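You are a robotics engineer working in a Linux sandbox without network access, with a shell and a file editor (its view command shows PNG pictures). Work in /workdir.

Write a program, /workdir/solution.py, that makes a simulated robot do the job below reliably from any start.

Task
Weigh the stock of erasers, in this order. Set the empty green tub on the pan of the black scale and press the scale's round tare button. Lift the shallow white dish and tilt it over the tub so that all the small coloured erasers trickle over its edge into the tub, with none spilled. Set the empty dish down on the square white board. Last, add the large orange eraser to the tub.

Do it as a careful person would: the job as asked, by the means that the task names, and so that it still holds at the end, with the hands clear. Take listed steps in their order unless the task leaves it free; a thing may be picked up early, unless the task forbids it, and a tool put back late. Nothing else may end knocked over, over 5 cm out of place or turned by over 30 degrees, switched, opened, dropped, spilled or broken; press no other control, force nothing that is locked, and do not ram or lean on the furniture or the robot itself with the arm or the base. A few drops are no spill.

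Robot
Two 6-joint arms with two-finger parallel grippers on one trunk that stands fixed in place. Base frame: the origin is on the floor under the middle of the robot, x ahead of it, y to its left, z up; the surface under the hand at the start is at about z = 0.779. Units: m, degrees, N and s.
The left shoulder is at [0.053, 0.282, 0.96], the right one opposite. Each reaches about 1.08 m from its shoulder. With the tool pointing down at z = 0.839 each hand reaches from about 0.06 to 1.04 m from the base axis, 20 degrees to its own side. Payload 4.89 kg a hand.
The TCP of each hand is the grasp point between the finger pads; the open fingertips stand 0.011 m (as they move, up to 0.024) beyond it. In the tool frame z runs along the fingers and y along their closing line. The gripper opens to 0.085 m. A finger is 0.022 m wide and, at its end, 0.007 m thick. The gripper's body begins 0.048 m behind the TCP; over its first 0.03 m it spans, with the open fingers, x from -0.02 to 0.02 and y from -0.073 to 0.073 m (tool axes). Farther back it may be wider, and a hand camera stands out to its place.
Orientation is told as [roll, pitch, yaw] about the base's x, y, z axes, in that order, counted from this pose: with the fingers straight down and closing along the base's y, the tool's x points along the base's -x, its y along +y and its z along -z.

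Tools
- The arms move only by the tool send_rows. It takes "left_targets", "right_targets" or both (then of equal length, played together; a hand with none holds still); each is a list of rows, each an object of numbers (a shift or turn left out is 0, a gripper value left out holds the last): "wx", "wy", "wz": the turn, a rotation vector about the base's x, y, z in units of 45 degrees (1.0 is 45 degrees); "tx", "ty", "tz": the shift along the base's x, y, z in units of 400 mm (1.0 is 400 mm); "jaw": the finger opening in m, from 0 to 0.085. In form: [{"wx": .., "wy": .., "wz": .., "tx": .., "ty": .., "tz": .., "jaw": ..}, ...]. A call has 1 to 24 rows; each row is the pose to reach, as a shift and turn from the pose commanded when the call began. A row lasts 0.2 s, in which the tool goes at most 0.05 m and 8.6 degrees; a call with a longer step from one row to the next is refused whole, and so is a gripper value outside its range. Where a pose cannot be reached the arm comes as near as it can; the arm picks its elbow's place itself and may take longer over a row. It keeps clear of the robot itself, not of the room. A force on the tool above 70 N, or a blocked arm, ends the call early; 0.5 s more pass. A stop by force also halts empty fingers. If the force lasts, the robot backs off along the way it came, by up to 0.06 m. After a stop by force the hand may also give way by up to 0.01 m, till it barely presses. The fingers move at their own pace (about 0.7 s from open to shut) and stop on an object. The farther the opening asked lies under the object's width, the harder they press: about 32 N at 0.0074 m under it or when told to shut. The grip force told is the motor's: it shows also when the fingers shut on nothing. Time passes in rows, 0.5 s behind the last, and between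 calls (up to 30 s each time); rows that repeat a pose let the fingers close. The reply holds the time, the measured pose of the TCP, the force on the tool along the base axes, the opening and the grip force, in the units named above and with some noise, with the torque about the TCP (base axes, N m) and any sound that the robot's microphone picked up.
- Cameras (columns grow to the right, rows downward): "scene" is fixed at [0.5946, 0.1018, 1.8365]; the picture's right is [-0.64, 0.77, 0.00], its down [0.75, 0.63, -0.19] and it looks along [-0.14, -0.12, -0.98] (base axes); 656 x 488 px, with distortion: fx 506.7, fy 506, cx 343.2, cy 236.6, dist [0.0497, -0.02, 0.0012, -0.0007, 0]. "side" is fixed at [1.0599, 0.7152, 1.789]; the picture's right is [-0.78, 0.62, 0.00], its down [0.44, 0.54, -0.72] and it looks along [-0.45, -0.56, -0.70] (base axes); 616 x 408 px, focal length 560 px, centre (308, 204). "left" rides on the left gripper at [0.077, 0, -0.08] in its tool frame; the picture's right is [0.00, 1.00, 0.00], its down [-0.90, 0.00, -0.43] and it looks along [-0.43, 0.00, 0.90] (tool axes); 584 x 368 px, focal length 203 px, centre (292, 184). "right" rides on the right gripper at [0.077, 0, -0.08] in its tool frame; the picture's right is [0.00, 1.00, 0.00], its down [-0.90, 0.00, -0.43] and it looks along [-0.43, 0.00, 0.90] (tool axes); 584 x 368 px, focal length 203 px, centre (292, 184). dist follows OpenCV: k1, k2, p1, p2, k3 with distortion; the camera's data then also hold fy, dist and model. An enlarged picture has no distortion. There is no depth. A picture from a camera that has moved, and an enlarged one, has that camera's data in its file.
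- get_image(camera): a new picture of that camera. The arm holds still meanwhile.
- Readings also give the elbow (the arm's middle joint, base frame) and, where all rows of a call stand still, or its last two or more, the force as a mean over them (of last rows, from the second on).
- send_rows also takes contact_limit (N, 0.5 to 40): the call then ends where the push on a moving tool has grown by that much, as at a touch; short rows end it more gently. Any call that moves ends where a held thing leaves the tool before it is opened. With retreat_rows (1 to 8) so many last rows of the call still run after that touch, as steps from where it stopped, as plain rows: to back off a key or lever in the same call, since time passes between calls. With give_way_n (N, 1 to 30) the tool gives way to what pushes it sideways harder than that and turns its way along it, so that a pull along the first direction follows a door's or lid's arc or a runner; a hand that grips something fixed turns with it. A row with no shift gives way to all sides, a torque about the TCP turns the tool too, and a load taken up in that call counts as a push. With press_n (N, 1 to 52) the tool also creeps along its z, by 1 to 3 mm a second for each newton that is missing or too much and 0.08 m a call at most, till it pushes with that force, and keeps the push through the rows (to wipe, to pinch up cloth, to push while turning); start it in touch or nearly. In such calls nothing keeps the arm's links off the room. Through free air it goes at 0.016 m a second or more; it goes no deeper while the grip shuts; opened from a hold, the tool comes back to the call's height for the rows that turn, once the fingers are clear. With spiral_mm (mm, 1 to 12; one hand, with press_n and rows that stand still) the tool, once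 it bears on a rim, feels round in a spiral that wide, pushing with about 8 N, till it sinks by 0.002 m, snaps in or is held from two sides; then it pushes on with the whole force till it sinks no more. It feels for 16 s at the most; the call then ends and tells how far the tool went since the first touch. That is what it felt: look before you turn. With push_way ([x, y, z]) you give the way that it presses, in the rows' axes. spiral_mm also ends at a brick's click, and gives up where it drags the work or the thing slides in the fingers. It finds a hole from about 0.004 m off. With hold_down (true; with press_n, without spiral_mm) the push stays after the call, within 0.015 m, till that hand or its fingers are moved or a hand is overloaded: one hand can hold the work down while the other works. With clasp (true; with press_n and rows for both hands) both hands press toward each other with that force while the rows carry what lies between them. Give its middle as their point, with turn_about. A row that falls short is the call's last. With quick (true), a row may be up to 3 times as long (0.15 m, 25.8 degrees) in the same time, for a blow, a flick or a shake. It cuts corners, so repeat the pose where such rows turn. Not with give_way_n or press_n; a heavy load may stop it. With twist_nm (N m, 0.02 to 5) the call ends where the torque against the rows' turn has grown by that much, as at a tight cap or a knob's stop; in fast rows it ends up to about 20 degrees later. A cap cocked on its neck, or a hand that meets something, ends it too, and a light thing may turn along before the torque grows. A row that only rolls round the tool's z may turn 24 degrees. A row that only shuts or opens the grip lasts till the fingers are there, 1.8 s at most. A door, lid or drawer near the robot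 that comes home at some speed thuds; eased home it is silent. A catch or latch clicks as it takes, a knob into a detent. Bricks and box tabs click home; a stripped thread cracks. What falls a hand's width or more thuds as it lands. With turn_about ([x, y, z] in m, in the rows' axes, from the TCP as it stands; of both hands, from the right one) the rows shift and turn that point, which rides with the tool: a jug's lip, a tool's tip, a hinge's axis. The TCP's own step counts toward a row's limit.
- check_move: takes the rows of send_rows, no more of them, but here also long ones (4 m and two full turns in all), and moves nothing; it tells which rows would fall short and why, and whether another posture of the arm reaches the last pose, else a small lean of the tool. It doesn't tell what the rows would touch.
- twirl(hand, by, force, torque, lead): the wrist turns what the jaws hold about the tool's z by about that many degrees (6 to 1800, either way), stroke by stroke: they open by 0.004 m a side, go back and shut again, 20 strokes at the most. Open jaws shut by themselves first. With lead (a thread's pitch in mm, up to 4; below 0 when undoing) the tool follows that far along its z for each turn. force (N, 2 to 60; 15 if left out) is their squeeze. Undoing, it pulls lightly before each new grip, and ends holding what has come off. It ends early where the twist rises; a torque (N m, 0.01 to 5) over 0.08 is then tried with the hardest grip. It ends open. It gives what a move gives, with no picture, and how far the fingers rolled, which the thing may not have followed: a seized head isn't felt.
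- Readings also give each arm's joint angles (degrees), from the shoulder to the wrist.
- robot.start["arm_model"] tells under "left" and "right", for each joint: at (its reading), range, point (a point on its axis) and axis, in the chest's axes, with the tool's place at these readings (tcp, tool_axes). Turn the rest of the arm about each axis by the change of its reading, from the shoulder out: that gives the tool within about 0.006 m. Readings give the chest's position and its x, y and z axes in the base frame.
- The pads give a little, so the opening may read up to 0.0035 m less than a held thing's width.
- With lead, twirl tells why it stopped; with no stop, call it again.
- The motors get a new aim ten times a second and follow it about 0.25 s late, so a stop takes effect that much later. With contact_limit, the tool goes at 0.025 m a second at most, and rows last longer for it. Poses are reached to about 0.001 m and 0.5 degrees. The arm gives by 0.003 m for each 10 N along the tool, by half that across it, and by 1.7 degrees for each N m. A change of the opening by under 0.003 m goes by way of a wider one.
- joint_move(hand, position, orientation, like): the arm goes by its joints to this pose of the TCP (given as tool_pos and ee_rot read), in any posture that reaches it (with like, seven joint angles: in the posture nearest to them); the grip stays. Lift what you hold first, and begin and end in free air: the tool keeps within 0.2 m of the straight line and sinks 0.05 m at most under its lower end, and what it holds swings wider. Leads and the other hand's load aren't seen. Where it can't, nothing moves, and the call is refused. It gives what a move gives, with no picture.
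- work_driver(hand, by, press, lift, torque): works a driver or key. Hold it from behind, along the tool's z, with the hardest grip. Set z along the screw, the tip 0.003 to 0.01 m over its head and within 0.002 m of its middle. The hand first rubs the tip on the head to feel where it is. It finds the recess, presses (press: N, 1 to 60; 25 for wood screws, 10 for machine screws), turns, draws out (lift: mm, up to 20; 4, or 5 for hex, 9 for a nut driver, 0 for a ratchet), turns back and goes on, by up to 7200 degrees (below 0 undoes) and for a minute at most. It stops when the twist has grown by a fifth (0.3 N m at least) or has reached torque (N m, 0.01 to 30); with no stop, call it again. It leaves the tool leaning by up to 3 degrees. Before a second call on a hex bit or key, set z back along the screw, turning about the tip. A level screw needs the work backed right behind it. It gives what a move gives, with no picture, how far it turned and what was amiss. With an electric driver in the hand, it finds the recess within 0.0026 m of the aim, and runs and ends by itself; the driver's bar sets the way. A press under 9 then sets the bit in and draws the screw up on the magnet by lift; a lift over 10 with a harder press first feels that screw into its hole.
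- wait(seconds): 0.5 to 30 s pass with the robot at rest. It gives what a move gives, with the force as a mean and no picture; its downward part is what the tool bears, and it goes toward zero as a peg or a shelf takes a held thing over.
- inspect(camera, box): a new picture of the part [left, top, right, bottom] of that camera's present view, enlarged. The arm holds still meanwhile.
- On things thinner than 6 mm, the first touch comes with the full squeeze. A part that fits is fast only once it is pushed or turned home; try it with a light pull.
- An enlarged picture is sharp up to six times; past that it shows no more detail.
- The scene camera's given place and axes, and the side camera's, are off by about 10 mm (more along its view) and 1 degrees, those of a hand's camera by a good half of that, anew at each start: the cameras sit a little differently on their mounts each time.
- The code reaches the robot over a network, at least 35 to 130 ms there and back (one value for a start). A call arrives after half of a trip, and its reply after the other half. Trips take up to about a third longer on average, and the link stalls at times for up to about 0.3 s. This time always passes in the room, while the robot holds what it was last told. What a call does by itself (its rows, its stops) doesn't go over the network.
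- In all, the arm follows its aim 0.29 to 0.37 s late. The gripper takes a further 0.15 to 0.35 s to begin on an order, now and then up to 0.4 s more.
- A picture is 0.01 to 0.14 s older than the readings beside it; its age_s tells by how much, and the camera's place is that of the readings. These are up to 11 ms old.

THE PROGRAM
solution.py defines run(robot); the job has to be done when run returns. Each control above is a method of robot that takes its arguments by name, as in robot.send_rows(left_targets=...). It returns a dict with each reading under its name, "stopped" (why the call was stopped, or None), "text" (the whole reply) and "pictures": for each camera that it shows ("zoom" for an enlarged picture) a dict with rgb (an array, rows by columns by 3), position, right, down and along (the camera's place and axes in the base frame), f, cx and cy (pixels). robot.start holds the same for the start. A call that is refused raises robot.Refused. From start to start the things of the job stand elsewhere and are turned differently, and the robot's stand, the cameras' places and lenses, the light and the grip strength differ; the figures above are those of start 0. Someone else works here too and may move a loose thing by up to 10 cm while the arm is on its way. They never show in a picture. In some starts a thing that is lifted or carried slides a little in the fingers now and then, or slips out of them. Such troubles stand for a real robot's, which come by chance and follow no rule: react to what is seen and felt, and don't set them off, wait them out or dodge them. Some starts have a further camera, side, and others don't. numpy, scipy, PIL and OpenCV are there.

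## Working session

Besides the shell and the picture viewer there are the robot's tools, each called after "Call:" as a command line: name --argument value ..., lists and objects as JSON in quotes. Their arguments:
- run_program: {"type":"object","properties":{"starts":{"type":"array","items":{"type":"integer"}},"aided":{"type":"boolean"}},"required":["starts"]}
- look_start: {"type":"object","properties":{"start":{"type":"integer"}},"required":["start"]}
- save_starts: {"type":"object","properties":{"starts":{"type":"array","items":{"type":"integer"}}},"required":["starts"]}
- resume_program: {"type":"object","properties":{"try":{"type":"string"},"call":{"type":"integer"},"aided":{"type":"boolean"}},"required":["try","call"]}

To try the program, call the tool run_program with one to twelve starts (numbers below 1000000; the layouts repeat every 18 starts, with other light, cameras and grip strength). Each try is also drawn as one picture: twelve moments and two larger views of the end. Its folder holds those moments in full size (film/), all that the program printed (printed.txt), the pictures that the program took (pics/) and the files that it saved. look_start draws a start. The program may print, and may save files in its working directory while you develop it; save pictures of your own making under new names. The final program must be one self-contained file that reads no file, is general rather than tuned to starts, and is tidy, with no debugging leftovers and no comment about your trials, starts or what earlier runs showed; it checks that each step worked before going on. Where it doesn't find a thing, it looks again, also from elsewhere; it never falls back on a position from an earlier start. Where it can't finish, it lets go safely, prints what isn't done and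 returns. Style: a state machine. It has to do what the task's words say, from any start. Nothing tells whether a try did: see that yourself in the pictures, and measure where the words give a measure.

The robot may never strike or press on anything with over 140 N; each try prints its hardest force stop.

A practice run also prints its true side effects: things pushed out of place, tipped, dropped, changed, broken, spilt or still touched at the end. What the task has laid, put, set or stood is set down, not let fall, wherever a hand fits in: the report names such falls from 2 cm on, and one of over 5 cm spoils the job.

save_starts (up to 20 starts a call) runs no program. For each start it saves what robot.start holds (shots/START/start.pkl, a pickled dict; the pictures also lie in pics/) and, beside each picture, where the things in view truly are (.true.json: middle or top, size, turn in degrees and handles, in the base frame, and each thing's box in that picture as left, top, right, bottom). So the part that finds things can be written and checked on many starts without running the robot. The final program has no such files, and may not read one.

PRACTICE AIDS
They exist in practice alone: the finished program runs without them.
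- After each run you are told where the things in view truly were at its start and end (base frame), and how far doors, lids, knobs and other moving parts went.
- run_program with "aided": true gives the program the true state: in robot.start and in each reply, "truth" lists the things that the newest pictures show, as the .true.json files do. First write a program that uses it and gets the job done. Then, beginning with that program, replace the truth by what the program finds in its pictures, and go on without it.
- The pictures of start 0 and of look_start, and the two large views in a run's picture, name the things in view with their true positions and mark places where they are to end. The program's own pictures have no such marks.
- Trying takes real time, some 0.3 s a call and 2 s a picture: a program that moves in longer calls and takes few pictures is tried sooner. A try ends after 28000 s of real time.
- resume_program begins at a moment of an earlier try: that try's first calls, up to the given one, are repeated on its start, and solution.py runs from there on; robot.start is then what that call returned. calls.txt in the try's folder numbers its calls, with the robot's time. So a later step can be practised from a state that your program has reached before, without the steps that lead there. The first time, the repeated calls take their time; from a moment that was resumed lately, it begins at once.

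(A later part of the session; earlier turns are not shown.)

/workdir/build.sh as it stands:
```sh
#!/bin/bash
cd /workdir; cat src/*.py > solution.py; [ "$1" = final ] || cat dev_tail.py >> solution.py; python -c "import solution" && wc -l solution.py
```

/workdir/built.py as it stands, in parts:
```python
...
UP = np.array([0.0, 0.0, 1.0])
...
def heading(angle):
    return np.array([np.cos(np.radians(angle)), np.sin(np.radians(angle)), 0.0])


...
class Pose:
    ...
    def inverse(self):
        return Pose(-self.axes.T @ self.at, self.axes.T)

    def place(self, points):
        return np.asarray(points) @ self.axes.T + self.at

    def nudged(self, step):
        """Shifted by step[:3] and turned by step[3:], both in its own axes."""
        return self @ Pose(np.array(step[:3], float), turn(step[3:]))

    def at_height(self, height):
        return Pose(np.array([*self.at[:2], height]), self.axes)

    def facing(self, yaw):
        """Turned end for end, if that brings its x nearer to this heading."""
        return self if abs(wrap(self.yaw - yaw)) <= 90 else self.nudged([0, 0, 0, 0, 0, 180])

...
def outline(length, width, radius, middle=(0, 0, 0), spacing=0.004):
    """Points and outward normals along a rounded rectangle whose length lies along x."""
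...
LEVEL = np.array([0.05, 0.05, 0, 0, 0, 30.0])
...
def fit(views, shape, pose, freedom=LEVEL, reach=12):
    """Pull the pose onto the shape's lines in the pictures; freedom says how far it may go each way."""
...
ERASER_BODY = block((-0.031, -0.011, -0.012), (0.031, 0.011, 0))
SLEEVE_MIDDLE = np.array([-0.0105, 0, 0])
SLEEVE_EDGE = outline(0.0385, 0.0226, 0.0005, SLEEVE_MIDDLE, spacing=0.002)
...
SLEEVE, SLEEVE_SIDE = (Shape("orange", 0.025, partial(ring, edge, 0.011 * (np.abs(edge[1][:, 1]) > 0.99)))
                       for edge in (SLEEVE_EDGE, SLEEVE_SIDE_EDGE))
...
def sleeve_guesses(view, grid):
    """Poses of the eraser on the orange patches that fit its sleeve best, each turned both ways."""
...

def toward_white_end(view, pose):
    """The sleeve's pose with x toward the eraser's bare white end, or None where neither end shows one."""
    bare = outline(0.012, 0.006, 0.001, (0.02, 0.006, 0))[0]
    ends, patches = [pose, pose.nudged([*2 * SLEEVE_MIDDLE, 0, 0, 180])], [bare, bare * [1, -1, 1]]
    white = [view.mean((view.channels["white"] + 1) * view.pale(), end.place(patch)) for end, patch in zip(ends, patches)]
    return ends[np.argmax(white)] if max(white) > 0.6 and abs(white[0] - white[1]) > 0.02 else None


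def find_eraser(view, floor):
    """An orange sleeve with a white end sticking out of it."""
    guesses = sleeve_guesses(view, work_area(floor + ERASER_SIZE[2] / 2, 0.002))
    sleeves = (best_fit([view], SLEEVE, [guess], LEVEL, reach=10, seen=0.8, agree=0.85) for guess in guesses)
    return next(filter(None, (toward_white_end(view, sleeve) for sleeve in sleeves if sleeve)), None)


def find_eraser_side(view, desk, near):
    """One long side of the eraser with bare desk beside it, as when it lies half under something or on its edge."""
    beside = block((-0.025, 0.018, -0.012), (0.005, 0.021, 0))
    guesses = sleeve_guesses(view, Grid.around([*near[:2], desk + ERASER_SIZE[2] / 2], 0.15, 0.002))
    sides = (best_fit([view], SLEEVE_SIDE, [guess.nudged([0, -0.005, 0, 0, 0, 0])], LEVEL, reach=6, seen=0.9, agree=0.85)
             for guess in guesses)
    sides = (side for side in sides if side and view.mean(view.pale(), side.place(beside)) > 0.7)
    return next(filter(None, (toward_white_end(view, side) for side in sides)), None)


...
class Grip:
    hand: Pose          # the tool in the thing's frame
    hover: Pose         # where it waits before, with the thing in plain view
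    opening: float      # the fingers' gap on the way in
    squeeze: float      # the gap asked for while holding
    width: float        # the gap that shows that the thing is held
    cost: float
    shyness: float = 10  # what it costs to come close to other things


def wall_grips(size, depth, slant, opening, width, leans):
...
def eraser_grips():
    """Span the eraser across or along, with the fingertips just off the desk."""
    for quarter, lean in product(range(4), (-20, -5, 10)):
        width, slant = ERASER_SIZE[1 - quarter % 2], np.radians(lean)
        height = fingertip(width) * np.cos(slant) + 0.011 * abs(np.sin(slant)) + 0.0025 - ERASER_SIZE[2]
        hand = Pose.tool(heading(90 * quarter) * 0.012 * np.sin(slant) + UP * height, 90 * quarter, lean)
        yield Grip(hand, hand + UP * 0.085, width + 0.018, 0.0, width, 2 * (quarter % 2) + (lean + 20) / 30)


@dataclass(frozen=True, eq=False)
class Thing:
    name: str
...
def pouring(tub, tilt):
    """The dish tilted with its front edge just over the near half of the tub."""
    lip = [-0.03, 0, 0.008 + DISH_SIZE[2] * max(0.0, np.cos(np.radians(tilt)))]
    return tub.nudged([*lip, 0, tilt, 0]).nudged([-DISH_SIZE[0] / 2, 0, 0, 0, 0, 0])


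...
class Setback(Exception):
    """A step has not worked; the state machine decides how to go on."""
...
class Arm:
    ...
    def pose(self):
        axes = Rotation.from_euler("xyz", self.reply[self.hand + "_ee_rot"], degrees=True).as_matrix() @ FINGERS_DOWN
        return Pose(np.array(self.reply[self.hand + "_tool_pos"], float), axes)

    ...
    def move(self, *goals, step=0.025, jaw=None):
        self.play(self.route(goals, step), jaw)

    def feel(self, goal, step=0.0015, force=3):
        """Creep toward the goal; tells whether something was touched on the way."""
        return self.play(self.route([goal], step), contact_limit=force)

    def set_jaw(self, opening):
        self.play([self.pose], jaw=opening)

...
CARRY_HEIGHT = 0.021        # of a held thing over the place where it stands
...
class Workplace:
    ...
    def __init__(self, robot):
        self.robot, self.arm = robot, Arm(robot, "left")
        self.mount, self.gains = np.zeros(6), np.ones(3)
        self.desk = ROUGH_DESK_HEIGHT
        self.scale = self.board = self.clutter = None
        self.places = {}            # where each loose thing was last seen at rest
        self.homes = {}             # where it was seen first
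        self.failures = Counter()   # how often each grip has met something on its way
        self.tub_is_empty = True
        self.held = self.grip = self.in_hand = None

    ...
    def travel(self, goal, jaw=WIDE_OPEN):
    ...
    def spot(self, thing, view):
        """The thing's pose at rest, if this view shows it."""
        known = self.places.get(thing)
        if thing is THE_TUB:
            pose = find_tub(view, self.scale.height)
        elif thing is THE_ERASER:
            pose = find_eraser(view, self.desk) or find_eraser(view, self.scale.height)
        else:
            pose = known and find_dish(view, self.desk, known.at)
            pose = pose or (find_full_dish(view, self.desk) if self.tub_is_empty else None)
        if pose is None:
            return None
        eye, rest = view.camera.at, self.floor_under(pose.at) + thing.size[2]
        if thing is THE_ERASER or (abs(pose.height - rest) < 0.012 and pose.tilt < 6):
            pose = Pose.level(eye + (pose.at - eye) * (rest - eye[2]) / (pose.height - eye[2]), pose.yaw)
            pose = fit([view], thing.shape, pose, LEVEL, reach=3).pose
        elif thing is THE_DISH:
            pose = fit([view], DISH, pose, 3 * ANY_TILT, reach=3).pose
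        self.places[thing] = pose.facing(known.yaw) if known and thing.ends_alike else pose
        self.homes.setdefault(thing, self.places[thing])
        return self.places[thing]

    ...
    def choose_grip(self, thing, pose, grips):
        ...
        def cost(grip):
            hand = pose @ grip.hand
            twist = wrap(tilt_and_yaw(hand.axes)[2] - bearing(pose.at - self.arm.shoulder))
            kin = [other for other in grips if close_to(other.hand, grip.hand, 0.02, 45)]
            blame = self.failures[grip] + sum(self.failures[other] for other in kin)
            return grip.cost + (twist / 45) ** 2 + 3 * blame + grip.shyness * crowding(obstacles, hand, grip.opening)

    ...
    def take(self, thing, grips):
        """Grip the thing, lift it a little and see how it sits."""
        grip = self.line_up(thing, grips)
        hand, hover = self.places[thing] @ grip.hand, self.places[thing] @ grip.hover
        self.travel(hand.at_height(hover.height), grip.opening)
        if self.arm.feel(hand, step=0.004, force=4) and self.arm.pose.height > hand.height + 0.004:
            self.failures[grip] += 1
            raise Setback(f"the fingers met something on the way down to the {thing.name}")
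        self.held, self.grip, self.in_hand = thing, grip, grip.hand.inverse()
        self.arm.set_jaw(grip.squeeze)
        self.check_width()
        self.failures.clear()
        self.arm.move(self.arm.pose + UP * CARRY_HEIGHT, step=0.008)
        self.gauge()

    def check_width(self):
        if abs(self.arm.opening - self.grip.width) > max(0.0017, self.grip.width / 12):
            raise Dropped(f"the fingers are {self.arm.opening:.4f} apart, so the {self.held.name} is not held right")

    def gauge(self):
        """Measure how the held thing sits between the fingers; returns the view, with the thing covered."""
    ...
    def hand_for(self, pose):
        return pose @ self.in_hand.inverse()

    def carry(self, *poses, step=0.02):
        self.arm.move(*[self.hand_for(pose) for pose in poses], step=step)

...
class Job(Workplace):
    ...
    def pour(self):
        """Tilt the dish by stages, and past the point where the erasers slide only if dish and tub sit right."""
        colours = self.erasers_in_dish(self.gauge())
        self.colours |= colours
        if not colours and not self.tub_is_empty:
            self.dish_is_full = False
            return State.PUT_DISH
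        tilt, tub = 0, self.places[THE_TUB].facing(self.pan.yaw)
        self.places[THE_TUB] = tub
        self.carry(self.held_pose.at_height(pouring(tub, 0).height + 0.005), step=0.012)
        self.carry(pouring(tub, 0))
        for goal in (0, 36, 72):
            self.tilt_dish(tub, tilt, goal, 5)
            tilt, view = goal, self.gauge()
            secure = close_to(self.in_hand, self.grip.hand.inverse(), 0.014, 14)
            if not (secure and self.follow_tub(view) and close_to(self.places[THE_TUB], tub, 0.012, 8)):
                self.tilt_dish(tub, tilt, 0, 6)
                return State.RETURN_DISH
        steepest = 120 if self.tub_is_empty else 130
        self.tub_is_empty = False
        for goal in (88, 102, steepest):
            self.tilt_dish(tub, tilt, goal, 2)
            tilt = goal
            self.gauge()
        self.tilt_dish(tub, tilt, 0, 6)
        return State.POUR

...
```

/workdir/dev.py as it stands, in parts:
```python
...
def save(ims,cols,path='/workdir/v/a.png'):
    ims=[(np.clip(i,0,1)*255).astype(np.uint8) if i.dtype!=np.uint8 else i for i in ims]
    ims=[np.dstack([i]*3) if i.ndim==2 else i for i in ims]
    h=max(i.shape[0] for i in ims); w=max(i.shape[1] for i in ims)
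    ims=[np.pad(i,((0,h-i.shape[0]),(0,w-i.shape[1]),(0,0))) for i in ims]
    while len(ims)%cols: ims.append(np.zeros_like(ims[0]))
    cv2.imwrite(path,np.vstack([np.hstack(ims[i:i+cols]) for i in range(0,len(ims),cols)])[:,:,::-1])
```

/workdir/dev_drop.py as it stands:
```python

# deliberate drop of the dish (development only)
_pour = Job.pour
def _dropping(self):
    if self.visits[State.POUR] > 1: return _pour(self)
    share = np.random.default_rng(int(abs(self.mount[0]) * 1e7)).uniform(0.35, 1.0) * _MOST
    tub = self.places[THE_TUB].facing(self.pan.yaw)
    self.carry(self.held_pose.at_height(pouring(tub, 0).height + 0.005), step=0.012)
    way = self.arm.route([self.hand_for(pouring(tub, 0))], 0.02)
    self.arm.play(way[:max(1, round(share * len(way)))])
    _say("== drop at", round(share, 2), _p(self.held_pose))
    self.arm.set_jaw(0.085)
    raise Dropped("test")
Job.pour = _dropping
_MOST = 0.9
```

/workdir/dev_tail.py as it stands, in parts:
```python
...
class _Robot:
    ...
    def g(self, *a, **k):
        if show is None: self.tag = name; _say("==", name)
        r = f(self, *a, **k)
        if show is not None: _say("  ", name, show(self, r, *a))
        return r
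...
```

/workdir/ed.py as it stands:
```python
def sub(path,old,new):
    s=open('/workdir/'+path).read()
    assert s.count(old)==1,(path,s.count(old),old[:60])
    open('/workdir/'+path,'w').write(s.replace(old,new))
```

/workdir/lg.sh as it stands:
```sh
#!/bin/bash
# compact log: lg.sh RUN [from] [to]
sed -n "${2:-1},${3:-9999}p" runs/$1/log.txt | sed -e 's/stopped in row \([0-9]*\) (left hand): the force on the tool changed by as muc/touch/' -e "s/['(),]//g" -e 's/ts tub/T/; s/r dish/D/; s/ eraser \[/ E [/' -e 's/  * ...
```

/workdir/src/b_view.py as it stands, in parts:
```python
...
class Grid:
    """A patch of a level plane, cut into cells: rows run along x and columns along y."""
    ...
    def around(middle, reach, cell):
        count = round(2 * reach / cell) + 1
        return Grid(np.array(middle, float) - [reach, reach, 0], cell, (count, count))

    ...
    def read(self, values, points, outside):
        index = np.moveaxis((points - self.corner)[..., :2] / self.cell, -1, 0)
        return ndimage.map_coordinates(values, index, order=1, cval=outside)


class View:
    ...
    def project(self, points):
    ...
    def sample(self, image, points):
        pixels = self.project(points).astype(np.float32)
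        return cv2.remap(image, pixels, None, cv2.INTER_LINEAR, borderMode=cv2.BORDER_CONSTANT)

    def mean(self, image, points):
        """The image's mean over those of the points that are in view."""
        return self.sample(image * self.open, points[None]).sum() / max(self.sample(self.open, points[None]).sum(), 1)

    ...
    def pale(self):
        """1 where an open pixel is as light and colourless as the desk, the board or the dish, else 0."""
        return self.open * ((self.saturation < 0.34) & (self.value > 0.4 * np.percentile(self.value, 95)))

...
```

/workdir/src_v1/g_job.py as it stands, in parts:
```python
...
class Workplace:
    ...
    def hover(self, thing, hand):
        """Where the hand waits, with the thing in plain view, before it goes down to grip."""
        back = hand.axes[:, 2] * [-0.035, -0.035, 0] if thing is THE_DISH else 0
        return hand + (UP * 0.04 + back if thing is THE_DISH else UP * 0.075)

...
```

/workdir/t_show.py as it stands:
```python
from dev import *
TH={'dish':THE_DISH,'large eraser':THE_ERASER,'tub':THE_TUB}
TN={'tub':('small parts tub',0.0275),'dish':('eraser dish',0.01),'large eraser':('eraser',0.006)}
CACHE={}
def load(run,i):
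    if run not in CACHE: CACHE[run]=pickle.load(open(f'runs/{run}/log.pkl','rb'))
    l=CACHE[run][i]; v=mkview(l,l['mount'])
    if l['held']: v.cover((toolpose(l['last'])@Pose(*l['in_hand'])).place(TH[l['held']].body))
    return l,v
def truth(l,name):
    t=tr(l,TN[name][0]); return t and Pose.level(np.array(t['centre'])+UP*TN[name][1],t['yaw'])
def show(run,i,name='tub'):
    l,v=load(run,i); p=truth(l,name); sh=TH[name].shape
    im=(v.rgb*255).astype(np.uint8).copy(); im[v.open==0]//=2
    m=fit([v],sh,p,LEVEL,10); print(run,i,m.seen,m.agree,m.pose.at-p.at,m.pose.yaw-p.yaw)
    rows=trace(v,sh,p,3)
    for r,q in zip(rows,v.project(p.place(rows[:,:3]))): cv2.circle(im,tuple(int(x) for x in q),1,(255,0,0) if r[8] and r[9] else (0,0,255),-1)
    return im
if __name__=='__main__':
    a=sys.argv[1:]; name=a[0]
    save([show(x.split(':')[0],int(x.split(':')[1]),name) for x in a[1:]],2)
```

```bash
cd /workdir && cat > t_x.py <<'EOF'
from t_show import *
ims=[]
for r,i in (('013_start232',27),('013_start25',35),('014_start202',34),('014_start202',37)):
    l,v=load(r,i); p=truth(l,'large eraser')
    for y in (0.006,-0.006):
        b=outline(0.012, 0.006, 0.001, (0.02, y, 0))[0]; o=b*[-1,1,1]+2*SLEEVE_MIDDLE
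        print(r,i,y,[np.round([v.mean(im,p.place(x)) for x in (b,o)],2).tolist() for im in (v.channels['white'],v.pale(),v.value)])
    c=v.project(p.at).astype(int); R=int(0.055*203/np.linalg.norm(p.at-v.camera.at))+4
    ims.append(cv2.resize(np.pad((v.rgb*255).astype(np.uint8),((200,200),(200,200),(0,0)))[c[1]+200-R:c[1]+200+R,c[0]+200-R:c[0]+200+R],(260,260),interpolation=cv2.INTER_CUBIC))
    if '202' in r: print([(round(np.linalg.norm((m.pose.at-p.at))*1000),round(m.agree,2)) for m in [fit([v],SLEEVE_SIDE,g.nudged([0,-0.005,0,0,0,0]),LEVEL,6) for g in sleeve_guesses(v,Grid.around([*p.at[:2],0.766],0.15,0.002))]])
save(ims,4)
EOF
python t_x.py
```

```text
013_start232 27 0.006 [[-0.0, -0.23000000417232513], [0.07000000029802322, 0.9200000166893005], [0.05000000074505806, 0.6800000071525574]]
013_start232 27 -0.006 [[0.0, -0.20999999344348907], [0.0, 1.0], [0.0, 0.7699999809265137]]
013_start25 35 0.006 [[0.0, -0.0], [1.0, 1.0], [1.0, 1.0]]
013_start25 35 -0.006 [[-0.05000000074505806, -0.019999999552965164], [1.0, 1.0], [1.0, 1.0]]
014_start202 34 0.006 [[-0.12999999523162842, -0.4399999976158142], [1.0, 0.0], [0.5199999809265137, 0.44999998807907104]]
014_start202 34 -0.006 [[-0.30000001192092896, -0.6399999856948853], [0.2199999988079071, 0.0], [0.5199999809265137, 0.49000000953674316]]
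[(1, np.float64(0.97)), (26, np.float64(0.81)), (21, np.float64(0.39)), (12, np.float64(0.55)), (105, np.float64(0.16)), (105, np.float64(0.81)), (57, np.float64(0.0)), (64, np.float64(0.0))]
014_start202 37 0.006 [[-0.17000000178813934, -0.4399999976158142], [0.8100000023841858, 0.0], [0.6399999856948853, 0.5899999737739563]]
014_start202 37 -0.006 [[-0.47999998927116394, -0.6399999856948853], [0.0, 0.0], [0.5799999833106995, 0.47999998927116394]]
[(5, np.float64(0.9)), (30, np.float64(0.9)), (89, np.float64(0.0)), (79, np.float64(0.06)), (128, np.float64(0.19)), (157, np.float64(0.77)), (148, np.float64(0.75)), (133, np.float64(0.29))]
```

View /workdir/v/a.png

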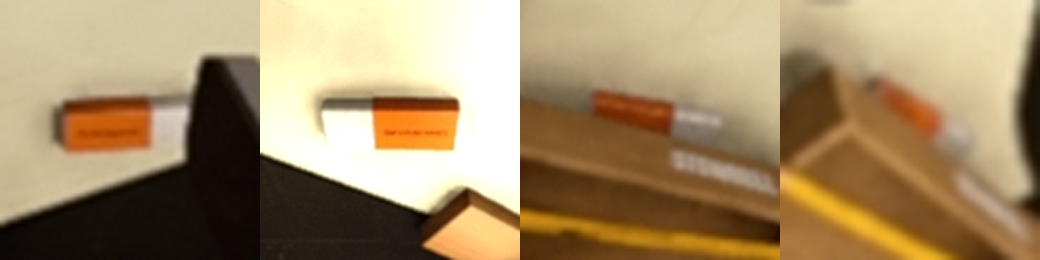

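```bash
cd /workdir && cat > e2.py <<'EOF'
from ed import sub
A,D,P,W,J=('src/'+x+'.py' for x in ('a_head','d_things','e_plan','g_work','h_job'))
s=open(D).read()
a=s.index('def toward_white_end'); b=s.index('def find_eraser(')
s=s[:a]+'''def toward_white_end(view, pose, bare):
    """The sleeve's pose with x toward the end where the bare points look whiter and more shaded than the desk."""
    ends, scores = [pose, pose.nudged([*2 * SLEEVE_MIDDLE, 0, 0, 180])], []
    for points in (ends[0].place(bare), ends[1].place(bare * [1, -1, 1])):
        visible, pale, white, light = (view.sample(image, points[None])[0] for image in
                                       (view.open, view.pale(), view.channels["white"], view.channels["light"]))
        if visible.mean() < 0.7:
            return None
        scores.append(white[pale > 0.5].mean() + 0.4 * light[pale > 0.5].std() if pale.mean() > 0.5 else -1)
    return ends[np.argmax(scores)] if np.ptp(scores) > 0.04 else None


'''+s[b:]
open(D,'w').write(s)
sub(D,'toward_white_end(view, sleeve)','toward_white_end(view, sleeve, BARE_END)')
sub(D,'''    return next(filter(None, (toward_white_end(view, side) for side in sides)), None)''','''    return next(filter(None, (toward_white_end(view, side, BARE_END[BARE_END[:, 1] > 0]) for side in sides)), None)''')
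sub(D,'view.mean(view.pale(), side.place(beside)) > 0.7','view.mean(view.saturation, side.place(beside)) < 0.45')
sub(D,'''SLEEVE_MIDDLE =''','''BARE_END = np.array([(x, side * y, z) for x, side, (y, z) in
                     product((0.014, 0.02, 0.026), (-1, 1), ((0.005, 0), (0.008, 0), (0.011, -0.004), (0.011, -0.008)))])
SLEEVE_MIDDLE =''')
sub(W,'''find_eraser(view, self.scale.height)
''','''find_eraser(view, self.scale.height)
            pose = pose or (known and find_eraser_side(view, self.desk, known.at))
''')
sub(P,'''    shyness: float = 10  # what it costs to come close to other things
''','''    shyness: float = 10     # what it costs to come close to other things
    aside: tuple = (0, 0, 0)  # the hand comes down so far beside its place, slides in, and leaves the same way
''')
sub(P,'''    """Span the eraser across or along, with the fingertips just off the desk."""''','''    """Span the eraser across or along, with the fingertips just off the desk; or slide in at one long side."""''')
sub(P,'''2 * (quarter % 2) + (lean + 20) / 30)
''','''2 * (quarter % 2) + (lean + 20) / 30)
        if quarter % 2 and lean < -10:
            out = -heading(90 * quarter)
            yield Grip(hand + out * 0.009, hand + out * 0.03 + UP * 0.085, width + 0.018, 0.0, width, 6, aside=out * 0.021)
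''')
sub(W,'''            hand = pose @ grip.hand
''','''            hand = pose @ (grip.hand + grip.aside)
''')
s=open(W).read()
a=s.index('        hand, hover = self.places[thing] @ grip.hand'); b=s.index('    def check_width')
s=s[:a]+'''        entry, hand, hover = (self.places[thing] @ pose for pose in (grip.hand + grip.aside, grip.hand, grip.hover))
        self.travel(entry.at_height(hover.height), grip.opening)
        self.failures[grip] += 1
        if self.arm.feel(entry, step=0.004, force=4) and self.arm.pose.height > entry.height + 0.004:
            raise Setback(f"the fingers met something on the way down to the {thing.name}")
        if np.any(grip.aside):
            self.arm.feel(hand, force=2.5)
        self.held, self.grip, self.in_hand = thing, grip, grip.hand.inverse()
        self.arm.set_jaw(grip.squeeze)
        self.check_width()
        self.failures.clear()
        if np.any(grip.aside):
            self.arm.move(entry, step=0.006)
        self.arm.move(self.arm.pose + UP * CARRY_HEIGHT, step=0.008)
        self.gauge()

'''+s[b:]
open(W,'w').write(s)
sub(W,'# how often each grip has met something on its way','# how often each grip has been tried in vain')
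sub(W,'''        self.places[thing] = pose.facing(known.yaw) if''','''        if known and np.linalg.norm(pose.at - known.at) > 0.03:
            self.failures.clear()
        self.places[thing] = pose.facing(known.yaw) if''')
sub(J,'''        self.carry(pouring(tub, 0))
''','''        self.carry(pouring(tub, 0).nudged([-0.04, 0, 0, 0, 0, 0]), pouring(tub, 0))
''')
sub('dev_drop.py','self.hand_for(pouring(tub, 0))]','self.hand_for(pouring(tub, 0).nudged([-0.04, 0, 0, 0, 0, 0]))]')
sub('dev_drop.py','_MOST = 0.9','_MOST = 1.0')
EOF
python e2.py; python t_er.py
```

```text
365 time 1.0368108945350125
survey 152 none/whole/side [  5 143   4]
add_eraser 75 none/whole/side [ 5 65  5]
check_tub 34 none/whole/side [ 4 23  7]
1 [[0.5, 0.6, 0.8], [2.2, 2.2, 4.2]]
2 [[2.7, 0.6, 1.2], [5.2, 1.8, 3.8]]
bad [('202', 5, 1, [-22.0, 0.0, -1.0]), ('307', 27, 1, [-16.0, 0.0, -4.0]), ('319', 2, 1, [-24.0, -4.0, -2.0]), ('323', 40, 1, [-13.0, -1.0, -3.0])]
miss [('202', 35), ('202', 38), ('202', 42), ('202', 44), ('202', 47)]
202 [(30, 2, [-3.0, -1.0, -3.0]), (31, 2, [-2.0, -1.0, -2.0]), (33, 2, [-2.0, -1.0, -1.0]), (34, 2, [-1.0, -1.0, -1.0]), (36, 2, [-2.0, -0.0, -3.0]), (37, 2, [-5.0, -1.0, -4.0]), (40, 2, [-2.0, -0.0, -0.0]), (41, 2, [-3.0, -1.0, -3.0]), (43, 2, [-1.0, -1.0, -1.0]), (45, 2, [-3.0, -1.0, -3.0]), (46, 2, [-4.0, -1.0, -5.0])]
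```

```bash
cd /workdir && ./build.sh
```

```text
1405 solution.py
```

Call:
run_program --starts '[202,323,317,234]' --aided true

```text
start 202: the program ran to its end; ended at 203 s after 116 calls; force stops 0; side effects: none; picture: runs/016_start202/film.png
truly, at the start (base frame, m): small parts tub middle [0.71, -0.183, 0.812], turned 6.0 degrees; kitchen scale pan top [0.708, 0.18, 0.778], turned -90.0 degrees; kitchen scale tare button middle [0.604, 0.125, 0.779], slid to -0.0 (shut 0.0, open 0.002); eraser dish middle [0.47, 0.18, 0.77], turned -90.0 degrees; small block eraser middle [0.458, 0.2, 0.768], turned -90.0 degrees; small block eraser middle [0.458, 0.16, 0.768], turned -90.0 degrees; small block eraser middle [0.484, 0.2, 0.768], turned -90.0 degrees; small block eraser middle [0.484, 0.16, 0.768], turned -90.0 degrees; square work board middle [0.662, -0.101, 0.782], turned -89.0 degrees; eraser middle [0.86, 0.128, 0.766], turned 6.0 degrees; electric pencil sharpener middle [0.473, 0.391, 0.84], turned -96.0 degrees; shavings bin middle [0.46, 0.403, 0.859], turned -96.0 degrees; unsharpened pencil middle [0.619, 0.032, 0.789], turned -176.0 degrees; small barrel plug middle [0.464, 0.337, 0.781], turned -6.0 degrees; unsharpened pencil middle [0.621, 0.012, 0.789], turned -177.0 degrees; kitchen scale middle [0.69, 0.18, 0.769], turned -90.0 degrees
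truly, at the end (base frame, m): small parts tub middle [0.706, 0.179, 0.805], turned 75.0 degrees; kitchen scale pan top [0.708, 0.18, 0.778], turned -90.0 degrees; kitchen scale tare button middle [0.604, 0.125, 0.779], slid to -0.0 (shut 0.0, open 0.002); eraser dish middle [0.689, -0.173, 0.795], turned -158.0 degrees; small block eraser middle [0.689, 0.173, 0.786], turned -105.0 degrees; small block eraser middle [0.7, 0.21, 0.786], turned 75.0 degrees; small block eraser middle [0.715, 0.167, 0.786], turned -105.0 degrees; small block eraser middle [0.722, 0.197, 0.786], turned 76.0 degrees; square work board middle [0.662, -0.101, 0.782], turned -89.0 degrees; eraser middle [0.704, 0.18, 0.797], turned 76.0 degrees; sticky note middle [0.65, -0.102, 0.785], turned -84.0 degrees; sharpened pencil middle [0.609, -0.055, 0.789], turned -174.0 degrees; sharpened pencil middle [0.606, -0.034, 0.789], turned -176.0 degrees; unsharpened pencil middle [0.624, -0.014, 0.789], turned -177.0 degrees; unsharpened pencil middle [0.624, -0.005, 0.789], turned -177.0 degrees; unsharpened pencil middle [0.625, 0.003, 0.789], turned -177.0 degrees
truly, parts that move: kitchen scale tare button slides from 0 (shut) to 2 (open) mm: -0 at the start, -0 to 1.4 on the way, -0 at the end
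Done.

start 323: the program ran to its end; ended at 195 s after 116 calls; force stops 0; side effects: none; picture: runs/016_start323/film.png
truly, at the start (base frame, m): small parts tub middle [0.549, -0.213, 0.812], turned -11.0 degrees; kitchen scale pan top [0.658, 0.18, 0.778], turned -90.0 degrees; kitchen scale tare button middle [0.554, 0.125, 0.779], slid to -0.0 (shut 0.0, open 0.002); eraser dish middle [0.42, 0.18, 0.77], turned -90.0 degrees; small block eraser middle [0.408, 0.2, 0.768], turned -90.0 degrees; small block eraser middle [0.408, 0.16, 0.768], turned -90.0 degrees; small block eraser middle [0.434, 0.2, 0.768], turned -90.0 degrees; small block eraser middle [0.434, 0.16, 0.768], turned -90.0 degrees; square work board middle [0.611, -0.101, 0.782], turned -89.0 degrees; eraser middle [0.859, 0.15, 0.766], turned 33.0 degrees; electric pencil sharpener middle [0.423, 0.391, 0.84], turned -96.0 degrees; unsharpened pencil middle [0.569, 0.032, 0.789], turned -176.0 degrees; kitchen scale middle [0.64, 0.18, 0.769], turned -90.0 degrees; unsharpened pencil middle [0.571, 0.012, 0.789], turned -177.0 degrees; unsharpened pencil middle [0.575, 0.003, 0.789], turned -177.0 degrees; unsharpened pencil middle [0.574, -0.006, 0.789], turned -177.0 degrees
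truly, at the end (base frame, m): small parts tub middle [0.661, 0.182, 0.805], turned -103.0 degrees; kitchen scale pan top [0.658, 0.18, 0.778], turned -90.0 degrees; kitchen scale tare button middle [0.554, 0.125, 0.779], slid to -0.0 (shut 0.0, open 0.002); eraser dish middle [0.639, -0.173, 0.795], turned -161.0 degrees; small block eraser middle [0.644, 0.174, 0.786], turned -103.0 degrees; small block eraser middle [0.652, 0.209, 0.786], turned 75.0 degrees; small block eraser middle [0.669, 0.168, 0.786], turned -103.0 degrees; small block eraser middle [0.678, 0.206, 0.786], turned 77.0 degrees; square work board middle [0.611, -0.101, 0.782], turned -89.0 degrees; eraser middle [0.66, 0.182, 0.797], turned -14.0 degrees; sticky note middle [0.6, -0.102, 0.785], turned -84.0 degrees; sharpened pencil middle [0.559, -0.055, 0.789], turned -174.0 degrees; sharpened pencil middle [0.556, -0.034, 0.789], turned -176.0 degrees; unsharpened pencil middle [0.574, -0.014, 0.789], turned -177.0 degrees; unsharpened pencil middle [0.574, -0.006, 0.789], turned -177.0 degrees; unsharpened pencil middle [0.575, 0.003, 0.789], turned -177.0 degrees
truly, parts that move: kitchen scale tare button slides from 0 (shut) to 2 (open) mm: -0 at the start, -0 to 1.5 on the way, -0 at the end; clamp lever turns from -3 (shut) to 75 (open) degrees: -0.5 at the start, -0.5 to -0.5 on the way, -0.5 at the end
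Done.

start 317: the program ran to its end; ended at 200 s after 116 calls; force stops 0; side effects: none; picture: runs/016_start317/film.png
truly, at the start (base frame, m): small parts tub middle [0.74, -0.181, 0.812], turned -67.0 degrees; kitchen scale pan top [0.758, 0.18, 0.778], turned -90.0 degrees; kitchen scale tare button middle [0.654, 0.125, 0.779], slid to -0.0 (shut 0.0, open 0.002); eraser dish middle [0.52, 0.18, 0.77], turned -90.0 degrees; small block eraser middle [0.508, 0.2, 0.768], turned -90.0 degrees; small block eraser middle [0.508, 0.16, 0.768], turned -90.0 degrees; small block eraser middle [0.534, 0.2, 0.768], turned -90.0 degrees; small block eraser middle [0.534, 0.16, 0.768], turned -90.0 degrees; square work board middle [0.711, -0.101, 0.782], turned -89.0 degrees; eraser middle [0.94, 0.272, 0.766], turned -43.0 degrees; shavings bin middle [0.51, 0.403, 0.859], turned -96.0 degrees; electric pencil sharpener middle [0.523, 0.391, 0.84], turned -96.0 degrees; steel ruler middle [0.503, -0.071, 0.78], turned -90.0 degrees; small barrel plug middle [0.514, 0.337, 0.781], turned -6.0 degrees; sharpened pencil middle [0.659, -0.055, 0.789], turned -174.0 degrees; sticky note middle [0.7, -0.102, 0.785], turned -84.0 degrees
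truly, at the end (base frame, m): small parts tub middle [0.758, 0.179, 0.805], turned -105.0 degrees; kitchen scale pan top [0.758, 0.18, 0.778], turned -90.0 degrees; kitchen scale tare button middle [0.654, 0.125, 0.779], slid to -0.0 (shut 0.0, open 0.002); eraser dish middle [0.739, -0.174, 0.795], turned -156.0 degrees; small block eraser middle [0.743, 0.173, 0.786], turned -105.0 degrees; small block eraser middle [0.755, 0.212, 0.786], turned 71.0 degrees; small block eraser middle [0.768, 0.166, 0.786], turned -105.0 degrees; small block eraser middle [0.775, 0.195, 0.786], turned 76.0 degrees; square work board middle [0.711, -0.101, 0.782], turned -89.0 degrees; eraser middle [0.754, 0.179, 0.797], turned -106.0 degrees; sticky note middle [0.7, -0.102, 0.785], turned -84.0 degrees; sharpened pencil middle [0.659, -0.055, 0.789], turned -174.0 degrees; sharpened pencil middle [0.656, -0.034, 0.789], turned -176.0 degrees; unsharpened pencil middle [0.674, -0.014, 0.789], turned -177.0 degrees; unsharpened pencil middle [0.674, -0.006, 0.789], turned -177.0 degrees; unsharpened pencil middle [0.675, 0.003, 0.789], turned -177.0 degrees
truly, parts that move: kitchen scale tare button slides from 0 (shut) to 2 (open) mm: -0 at the start, -0 to 1.5 on the way, -0 at the end; clamp lever turns from -3 (shut) to 75 (open) degrees: -0.5 at the start, -0.5 to -0.5 on the way, -0.5 at the end
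Done.

start 234: the program ran to its end; ended at 287 s after 173 calls; force stops 0; side effects: board pencil was pushed out of place; board pencil was pushed out of place; board pencil was pushed out of place; board pencil was pushed out of place; board pencil was pushed out of place; board pencil was pushed out of place; picture: runs/016_start234/film.png
truly, at the start (base frame, m): small parts tub middle [0.512, -0.168, 0.812], turned 53.0 degrees; kitchen scale pan top [0.658, 0.18, 0.778], turned -90.0 degrees; kitchen scale tare button middle [0.554, 0.125, 0.779], slid to -0.0 (shut 0.0, open 0.002); eraser dish middle [0.42, 0.18, 0.77], turned -90.0 degrees; small block eraser middle [0.408, 0.2, 0.768], turned -90.0 degrees; small block eraser middle [0.408, 0.16, 0.768], turned -90.0 degrees; small block eraser middle [0.434, 0.2, 0.768], turned -90.0 degrees; small block eraser middle [0.434, 0.16, 0.768], turned -90.0 degrees; square work board middle [0.611, -0.101, 0.782], turned -89.0 degrees; eraser middle [0.797, 0.152, 0.766], turned -51.0 degrees; sticky note middle [0.6, -0.102, 0.785], turned -84.0 degrees; sharpened pencil middle [0.559, -0.055, 0.789], turned -174.0 degrees; shavings bin middle [0.41, 0.403, 0.859], turned -96.0 degrees; electric pencil sharpener middle [0.423, 0.391, 0.84], turned -96.0 degrees; steel ruler middle [0.403, -0.071, 0.78], turned -90.0 degrees; sharpened pencil middle [0.556, -0.034, 0.789], turned -176.0 degrees
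truly, at the end (base frame, m): small parts tub middle [0.656, 0.18, 0.805], turned 77.0 degrees; kitchen scale pan top [0.658, 0.18, 0.778], turned -90.0 degrees; kitchen scale tare button middle [0.554, 0.125, 0.779], slid to -0.0 (shut 0.0, open 0.002); eraser dish middle [0.64, -0.175, 0.795], turned -161.0 degrees; small block eraser middle [0.642, 0.173, 0.786], turned -107.0 degrees; small block eraser middle [0.649, 0.211, 0.786], turned 78.0 degrees; small block eraser middle [0.666, 0.167, 0.786], turned -103.0 degrees; small block eraser middle [0.674, 0.201, 0.786], turned 77.0 degrees; square work board middle [0.611, -0.101, 0.782], turned -89.0 degrees; eraser middle [0.655, 0.18, 0.797], turned -13.0 degrees; sticky note middle [0.6, -0.102, 0.785], turned -84.0 degrees; unsharpened pencil middle [0.847, -0.171, 0.82], turned -171.0 degrees; unsharpened pencil middle [0.85, -0.137, 0.82], turned -171.0 degrees; unsharpened pencil middle [0.847, -0.105, 0.82], turned -171.0 degrees; unsharpened pencil middle [0.847, -0.074, 0.82], turned -171.0 degrees; unsharpened pencil middle [0.842, -0.043, 0.82], turned -171.0 degrees
truly, parts that move: kitchen scale tare button slides from 0 (shut) to 2 (open) mm: -0 at the start, -0 to 1.5 on the way, -0 at the end; clamp lever turns from -3 (shut) to 75 (open) degrees: -0.5 at the start, -0.5 to -0.5 on the way, -0.5 at the end
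PUT_DISH: the arm fell short of its aim
PUT_DISH: it slipped out of the fingers
TAKE_DISH: the fingers met something on the way down to the dish
Done.
```

```bash
cd /workdir; n=$(grep -n "== put_dish" runs/016_start234/log.txt | head -1 | cut -d: -f1); ./lg.sh 016_start234 $((n-4)) $((n+22)) | sed 's/T \[[^;]*;//; s/E \[[^;]*;//; s/stopped in row.*comman\?//' | cut -c1-175; cat > t_x.py <<'EOF'
import pickle
L=pickle.load(open('runs/016_start234/log.pkl','rb'))
for i,l in enumerate(L):
    if 22<i<31: print(i,l['tag'],l['last']['left_tool_pos'],l['last']['left_ee_rot'],l['last']['left_joint angles'])
EOF
python t_x.py; ls runs/016_start234/film
```

```text
 129.4 == pour
 129.4 pic 24  D [0.638 0.103 0.85] y-103.0 t4; 
 129.4 gauge [0.6381 0.1044 0.86] y77 t5 slide [-1.0 0.0 3.0] [0.0 -7.0 0.0] 0.0748
 129.4 erasers_in_dish []
 129.4 == put_dish
 129.4 check left hand would fall short: row 2 3 4 row 2: the arm would meet the robots body; short by 0.047 m and 10.0 degrees; another posture of the arm reaches the l
 129.4 check left hand would fall short: row 2 3 4 row 2: the arm would meet the robots body; short by 0.045 m and 11.0 degrees; another posture of the arm reaches the l
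 129.4 check left hand would fall short: row 2 3 4 row 2: the arm would meet the robots body; short by 0.042 m and 12.0 degrees; another posture of the arm reaches the l
 129.4 check left hand would fall short: row 2 3 4 row 2: the arm would meet the robots body; short by 0.048 m and 11.0 degrees; another posture of the arm reaches the l
 129.4 check left hand would fall short: row 2 3 4 row 2: the arm would meet the robots body; short by 0.047 m and 11.0 degrees; another posture of the arm reaches the l
 134.4 pic 25  D [0.591 -0.183 0.813] y-164.0 t6; 
 134.4 gauge [0.592 -0.1822 0.8218] y17 t5 slide [-4.0 -0.0 7.0] [0.0 -12.0 0.0] 0.0748
 142.2 pic 26  D [0.42 0.181 0.79] y-90.0 t4; 
 142.2 gauge [0.42 0.1827 0.7981] y90 t4 slide [-7.0 0.0 9.0] [0.0 -16.0 0.0] 0.0748
 143.8 stop touchh [] [0.4212 0.1492 0.7976] [0.5 0.5 3.5]
 148.7 free_hand "Setbackthe arm fell short of its aim"
 148.7 == take_dish
 148.7 choose_grip dish 8 3 [0.0 0.0 -90.0]
 154.1 pic 27  D [0.421 0.174 0.77] y-90.0 t0; 
 154.1 spot dish [0.4217 0.1746 0.7802] y90 t0
 164.9 pic 28  D [0.422 0.173 0.793] y-90.0 t0; 
 164.9 gauge [0.4224 0.1739 0.8031] y90 t0 slide [-1.0 0.0 -1.0] [-0.0 -0.0 0.0] 0.0028
 164.9 == put_dish
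 164.9 stop  [] [0.5008 0.028 0.8382] [-1.1 0.5 0.4]
 172.0 free_hand "Droppedit slipped out of the fingers"
 172.0 == take_dish
 172.0 choose_grip dish 8 0 [0.0 0.0 -34.0]
23 pour [0.6555, 0.1827, 0.9087] [-0.8, -58.9, -101.9] [-8.9, 32.4, 0.0, 94.1, 95.0, 37.3, -127.1]
24 pour [0.6315, 0.0777, 0.8606] [0.3, 56.9, -103.0] [35.5, 48.3, 0.0, 72.3, 90.4, 140.9, -52.9]
25 put_dish [0.5643, -0.1908, 0.8247] [0.3, 62.3, -163.2] [55.5, 60.1, 0.0, 76.8, 167.5, 147.3, -125.0]
26 put_dish [0.4194, 0.1522, 0.8013] [0.3, 67.6, -90.0] [41.2, 42.1, 0.0, 97.3, 81.5, 134.4, -23.6]
27 take_dish [0.3831, 0.1792, 0.8711] [-0.4, 0.0, -90.6] [17.2, -0.2, 0.0, 134.0, 133.4, 89.9, -73.4]
28 take_dish [0.3857, 0.1752, 0.8166] [0.1, 0.0, -90.1] [17.7, 8.3, 0.0, 137.0, 145.3, 90.0, -72.4]
29 take_dish [0.5595, 0.0455, 0.893] [0.1, 0.0, -33.8] [24.5, 24.9, 0.0, 97.6, 122.6, 90.1, -9.3]
30 take_dish [0.4753, 0.1714, 0.8709] [-14.5, -2.7, -0.9] [7.4, 7.5, 0.0, 128.9, 140.8, 76.0, 6.7]
00_0s.png
01_20s.png
02_44s.png
03_57s.png
04_77s.png
05_98s.png
06_118s.png
07_145s.png
08_172s.png
09_198s.png
10_243s.png
11_287s.png
```

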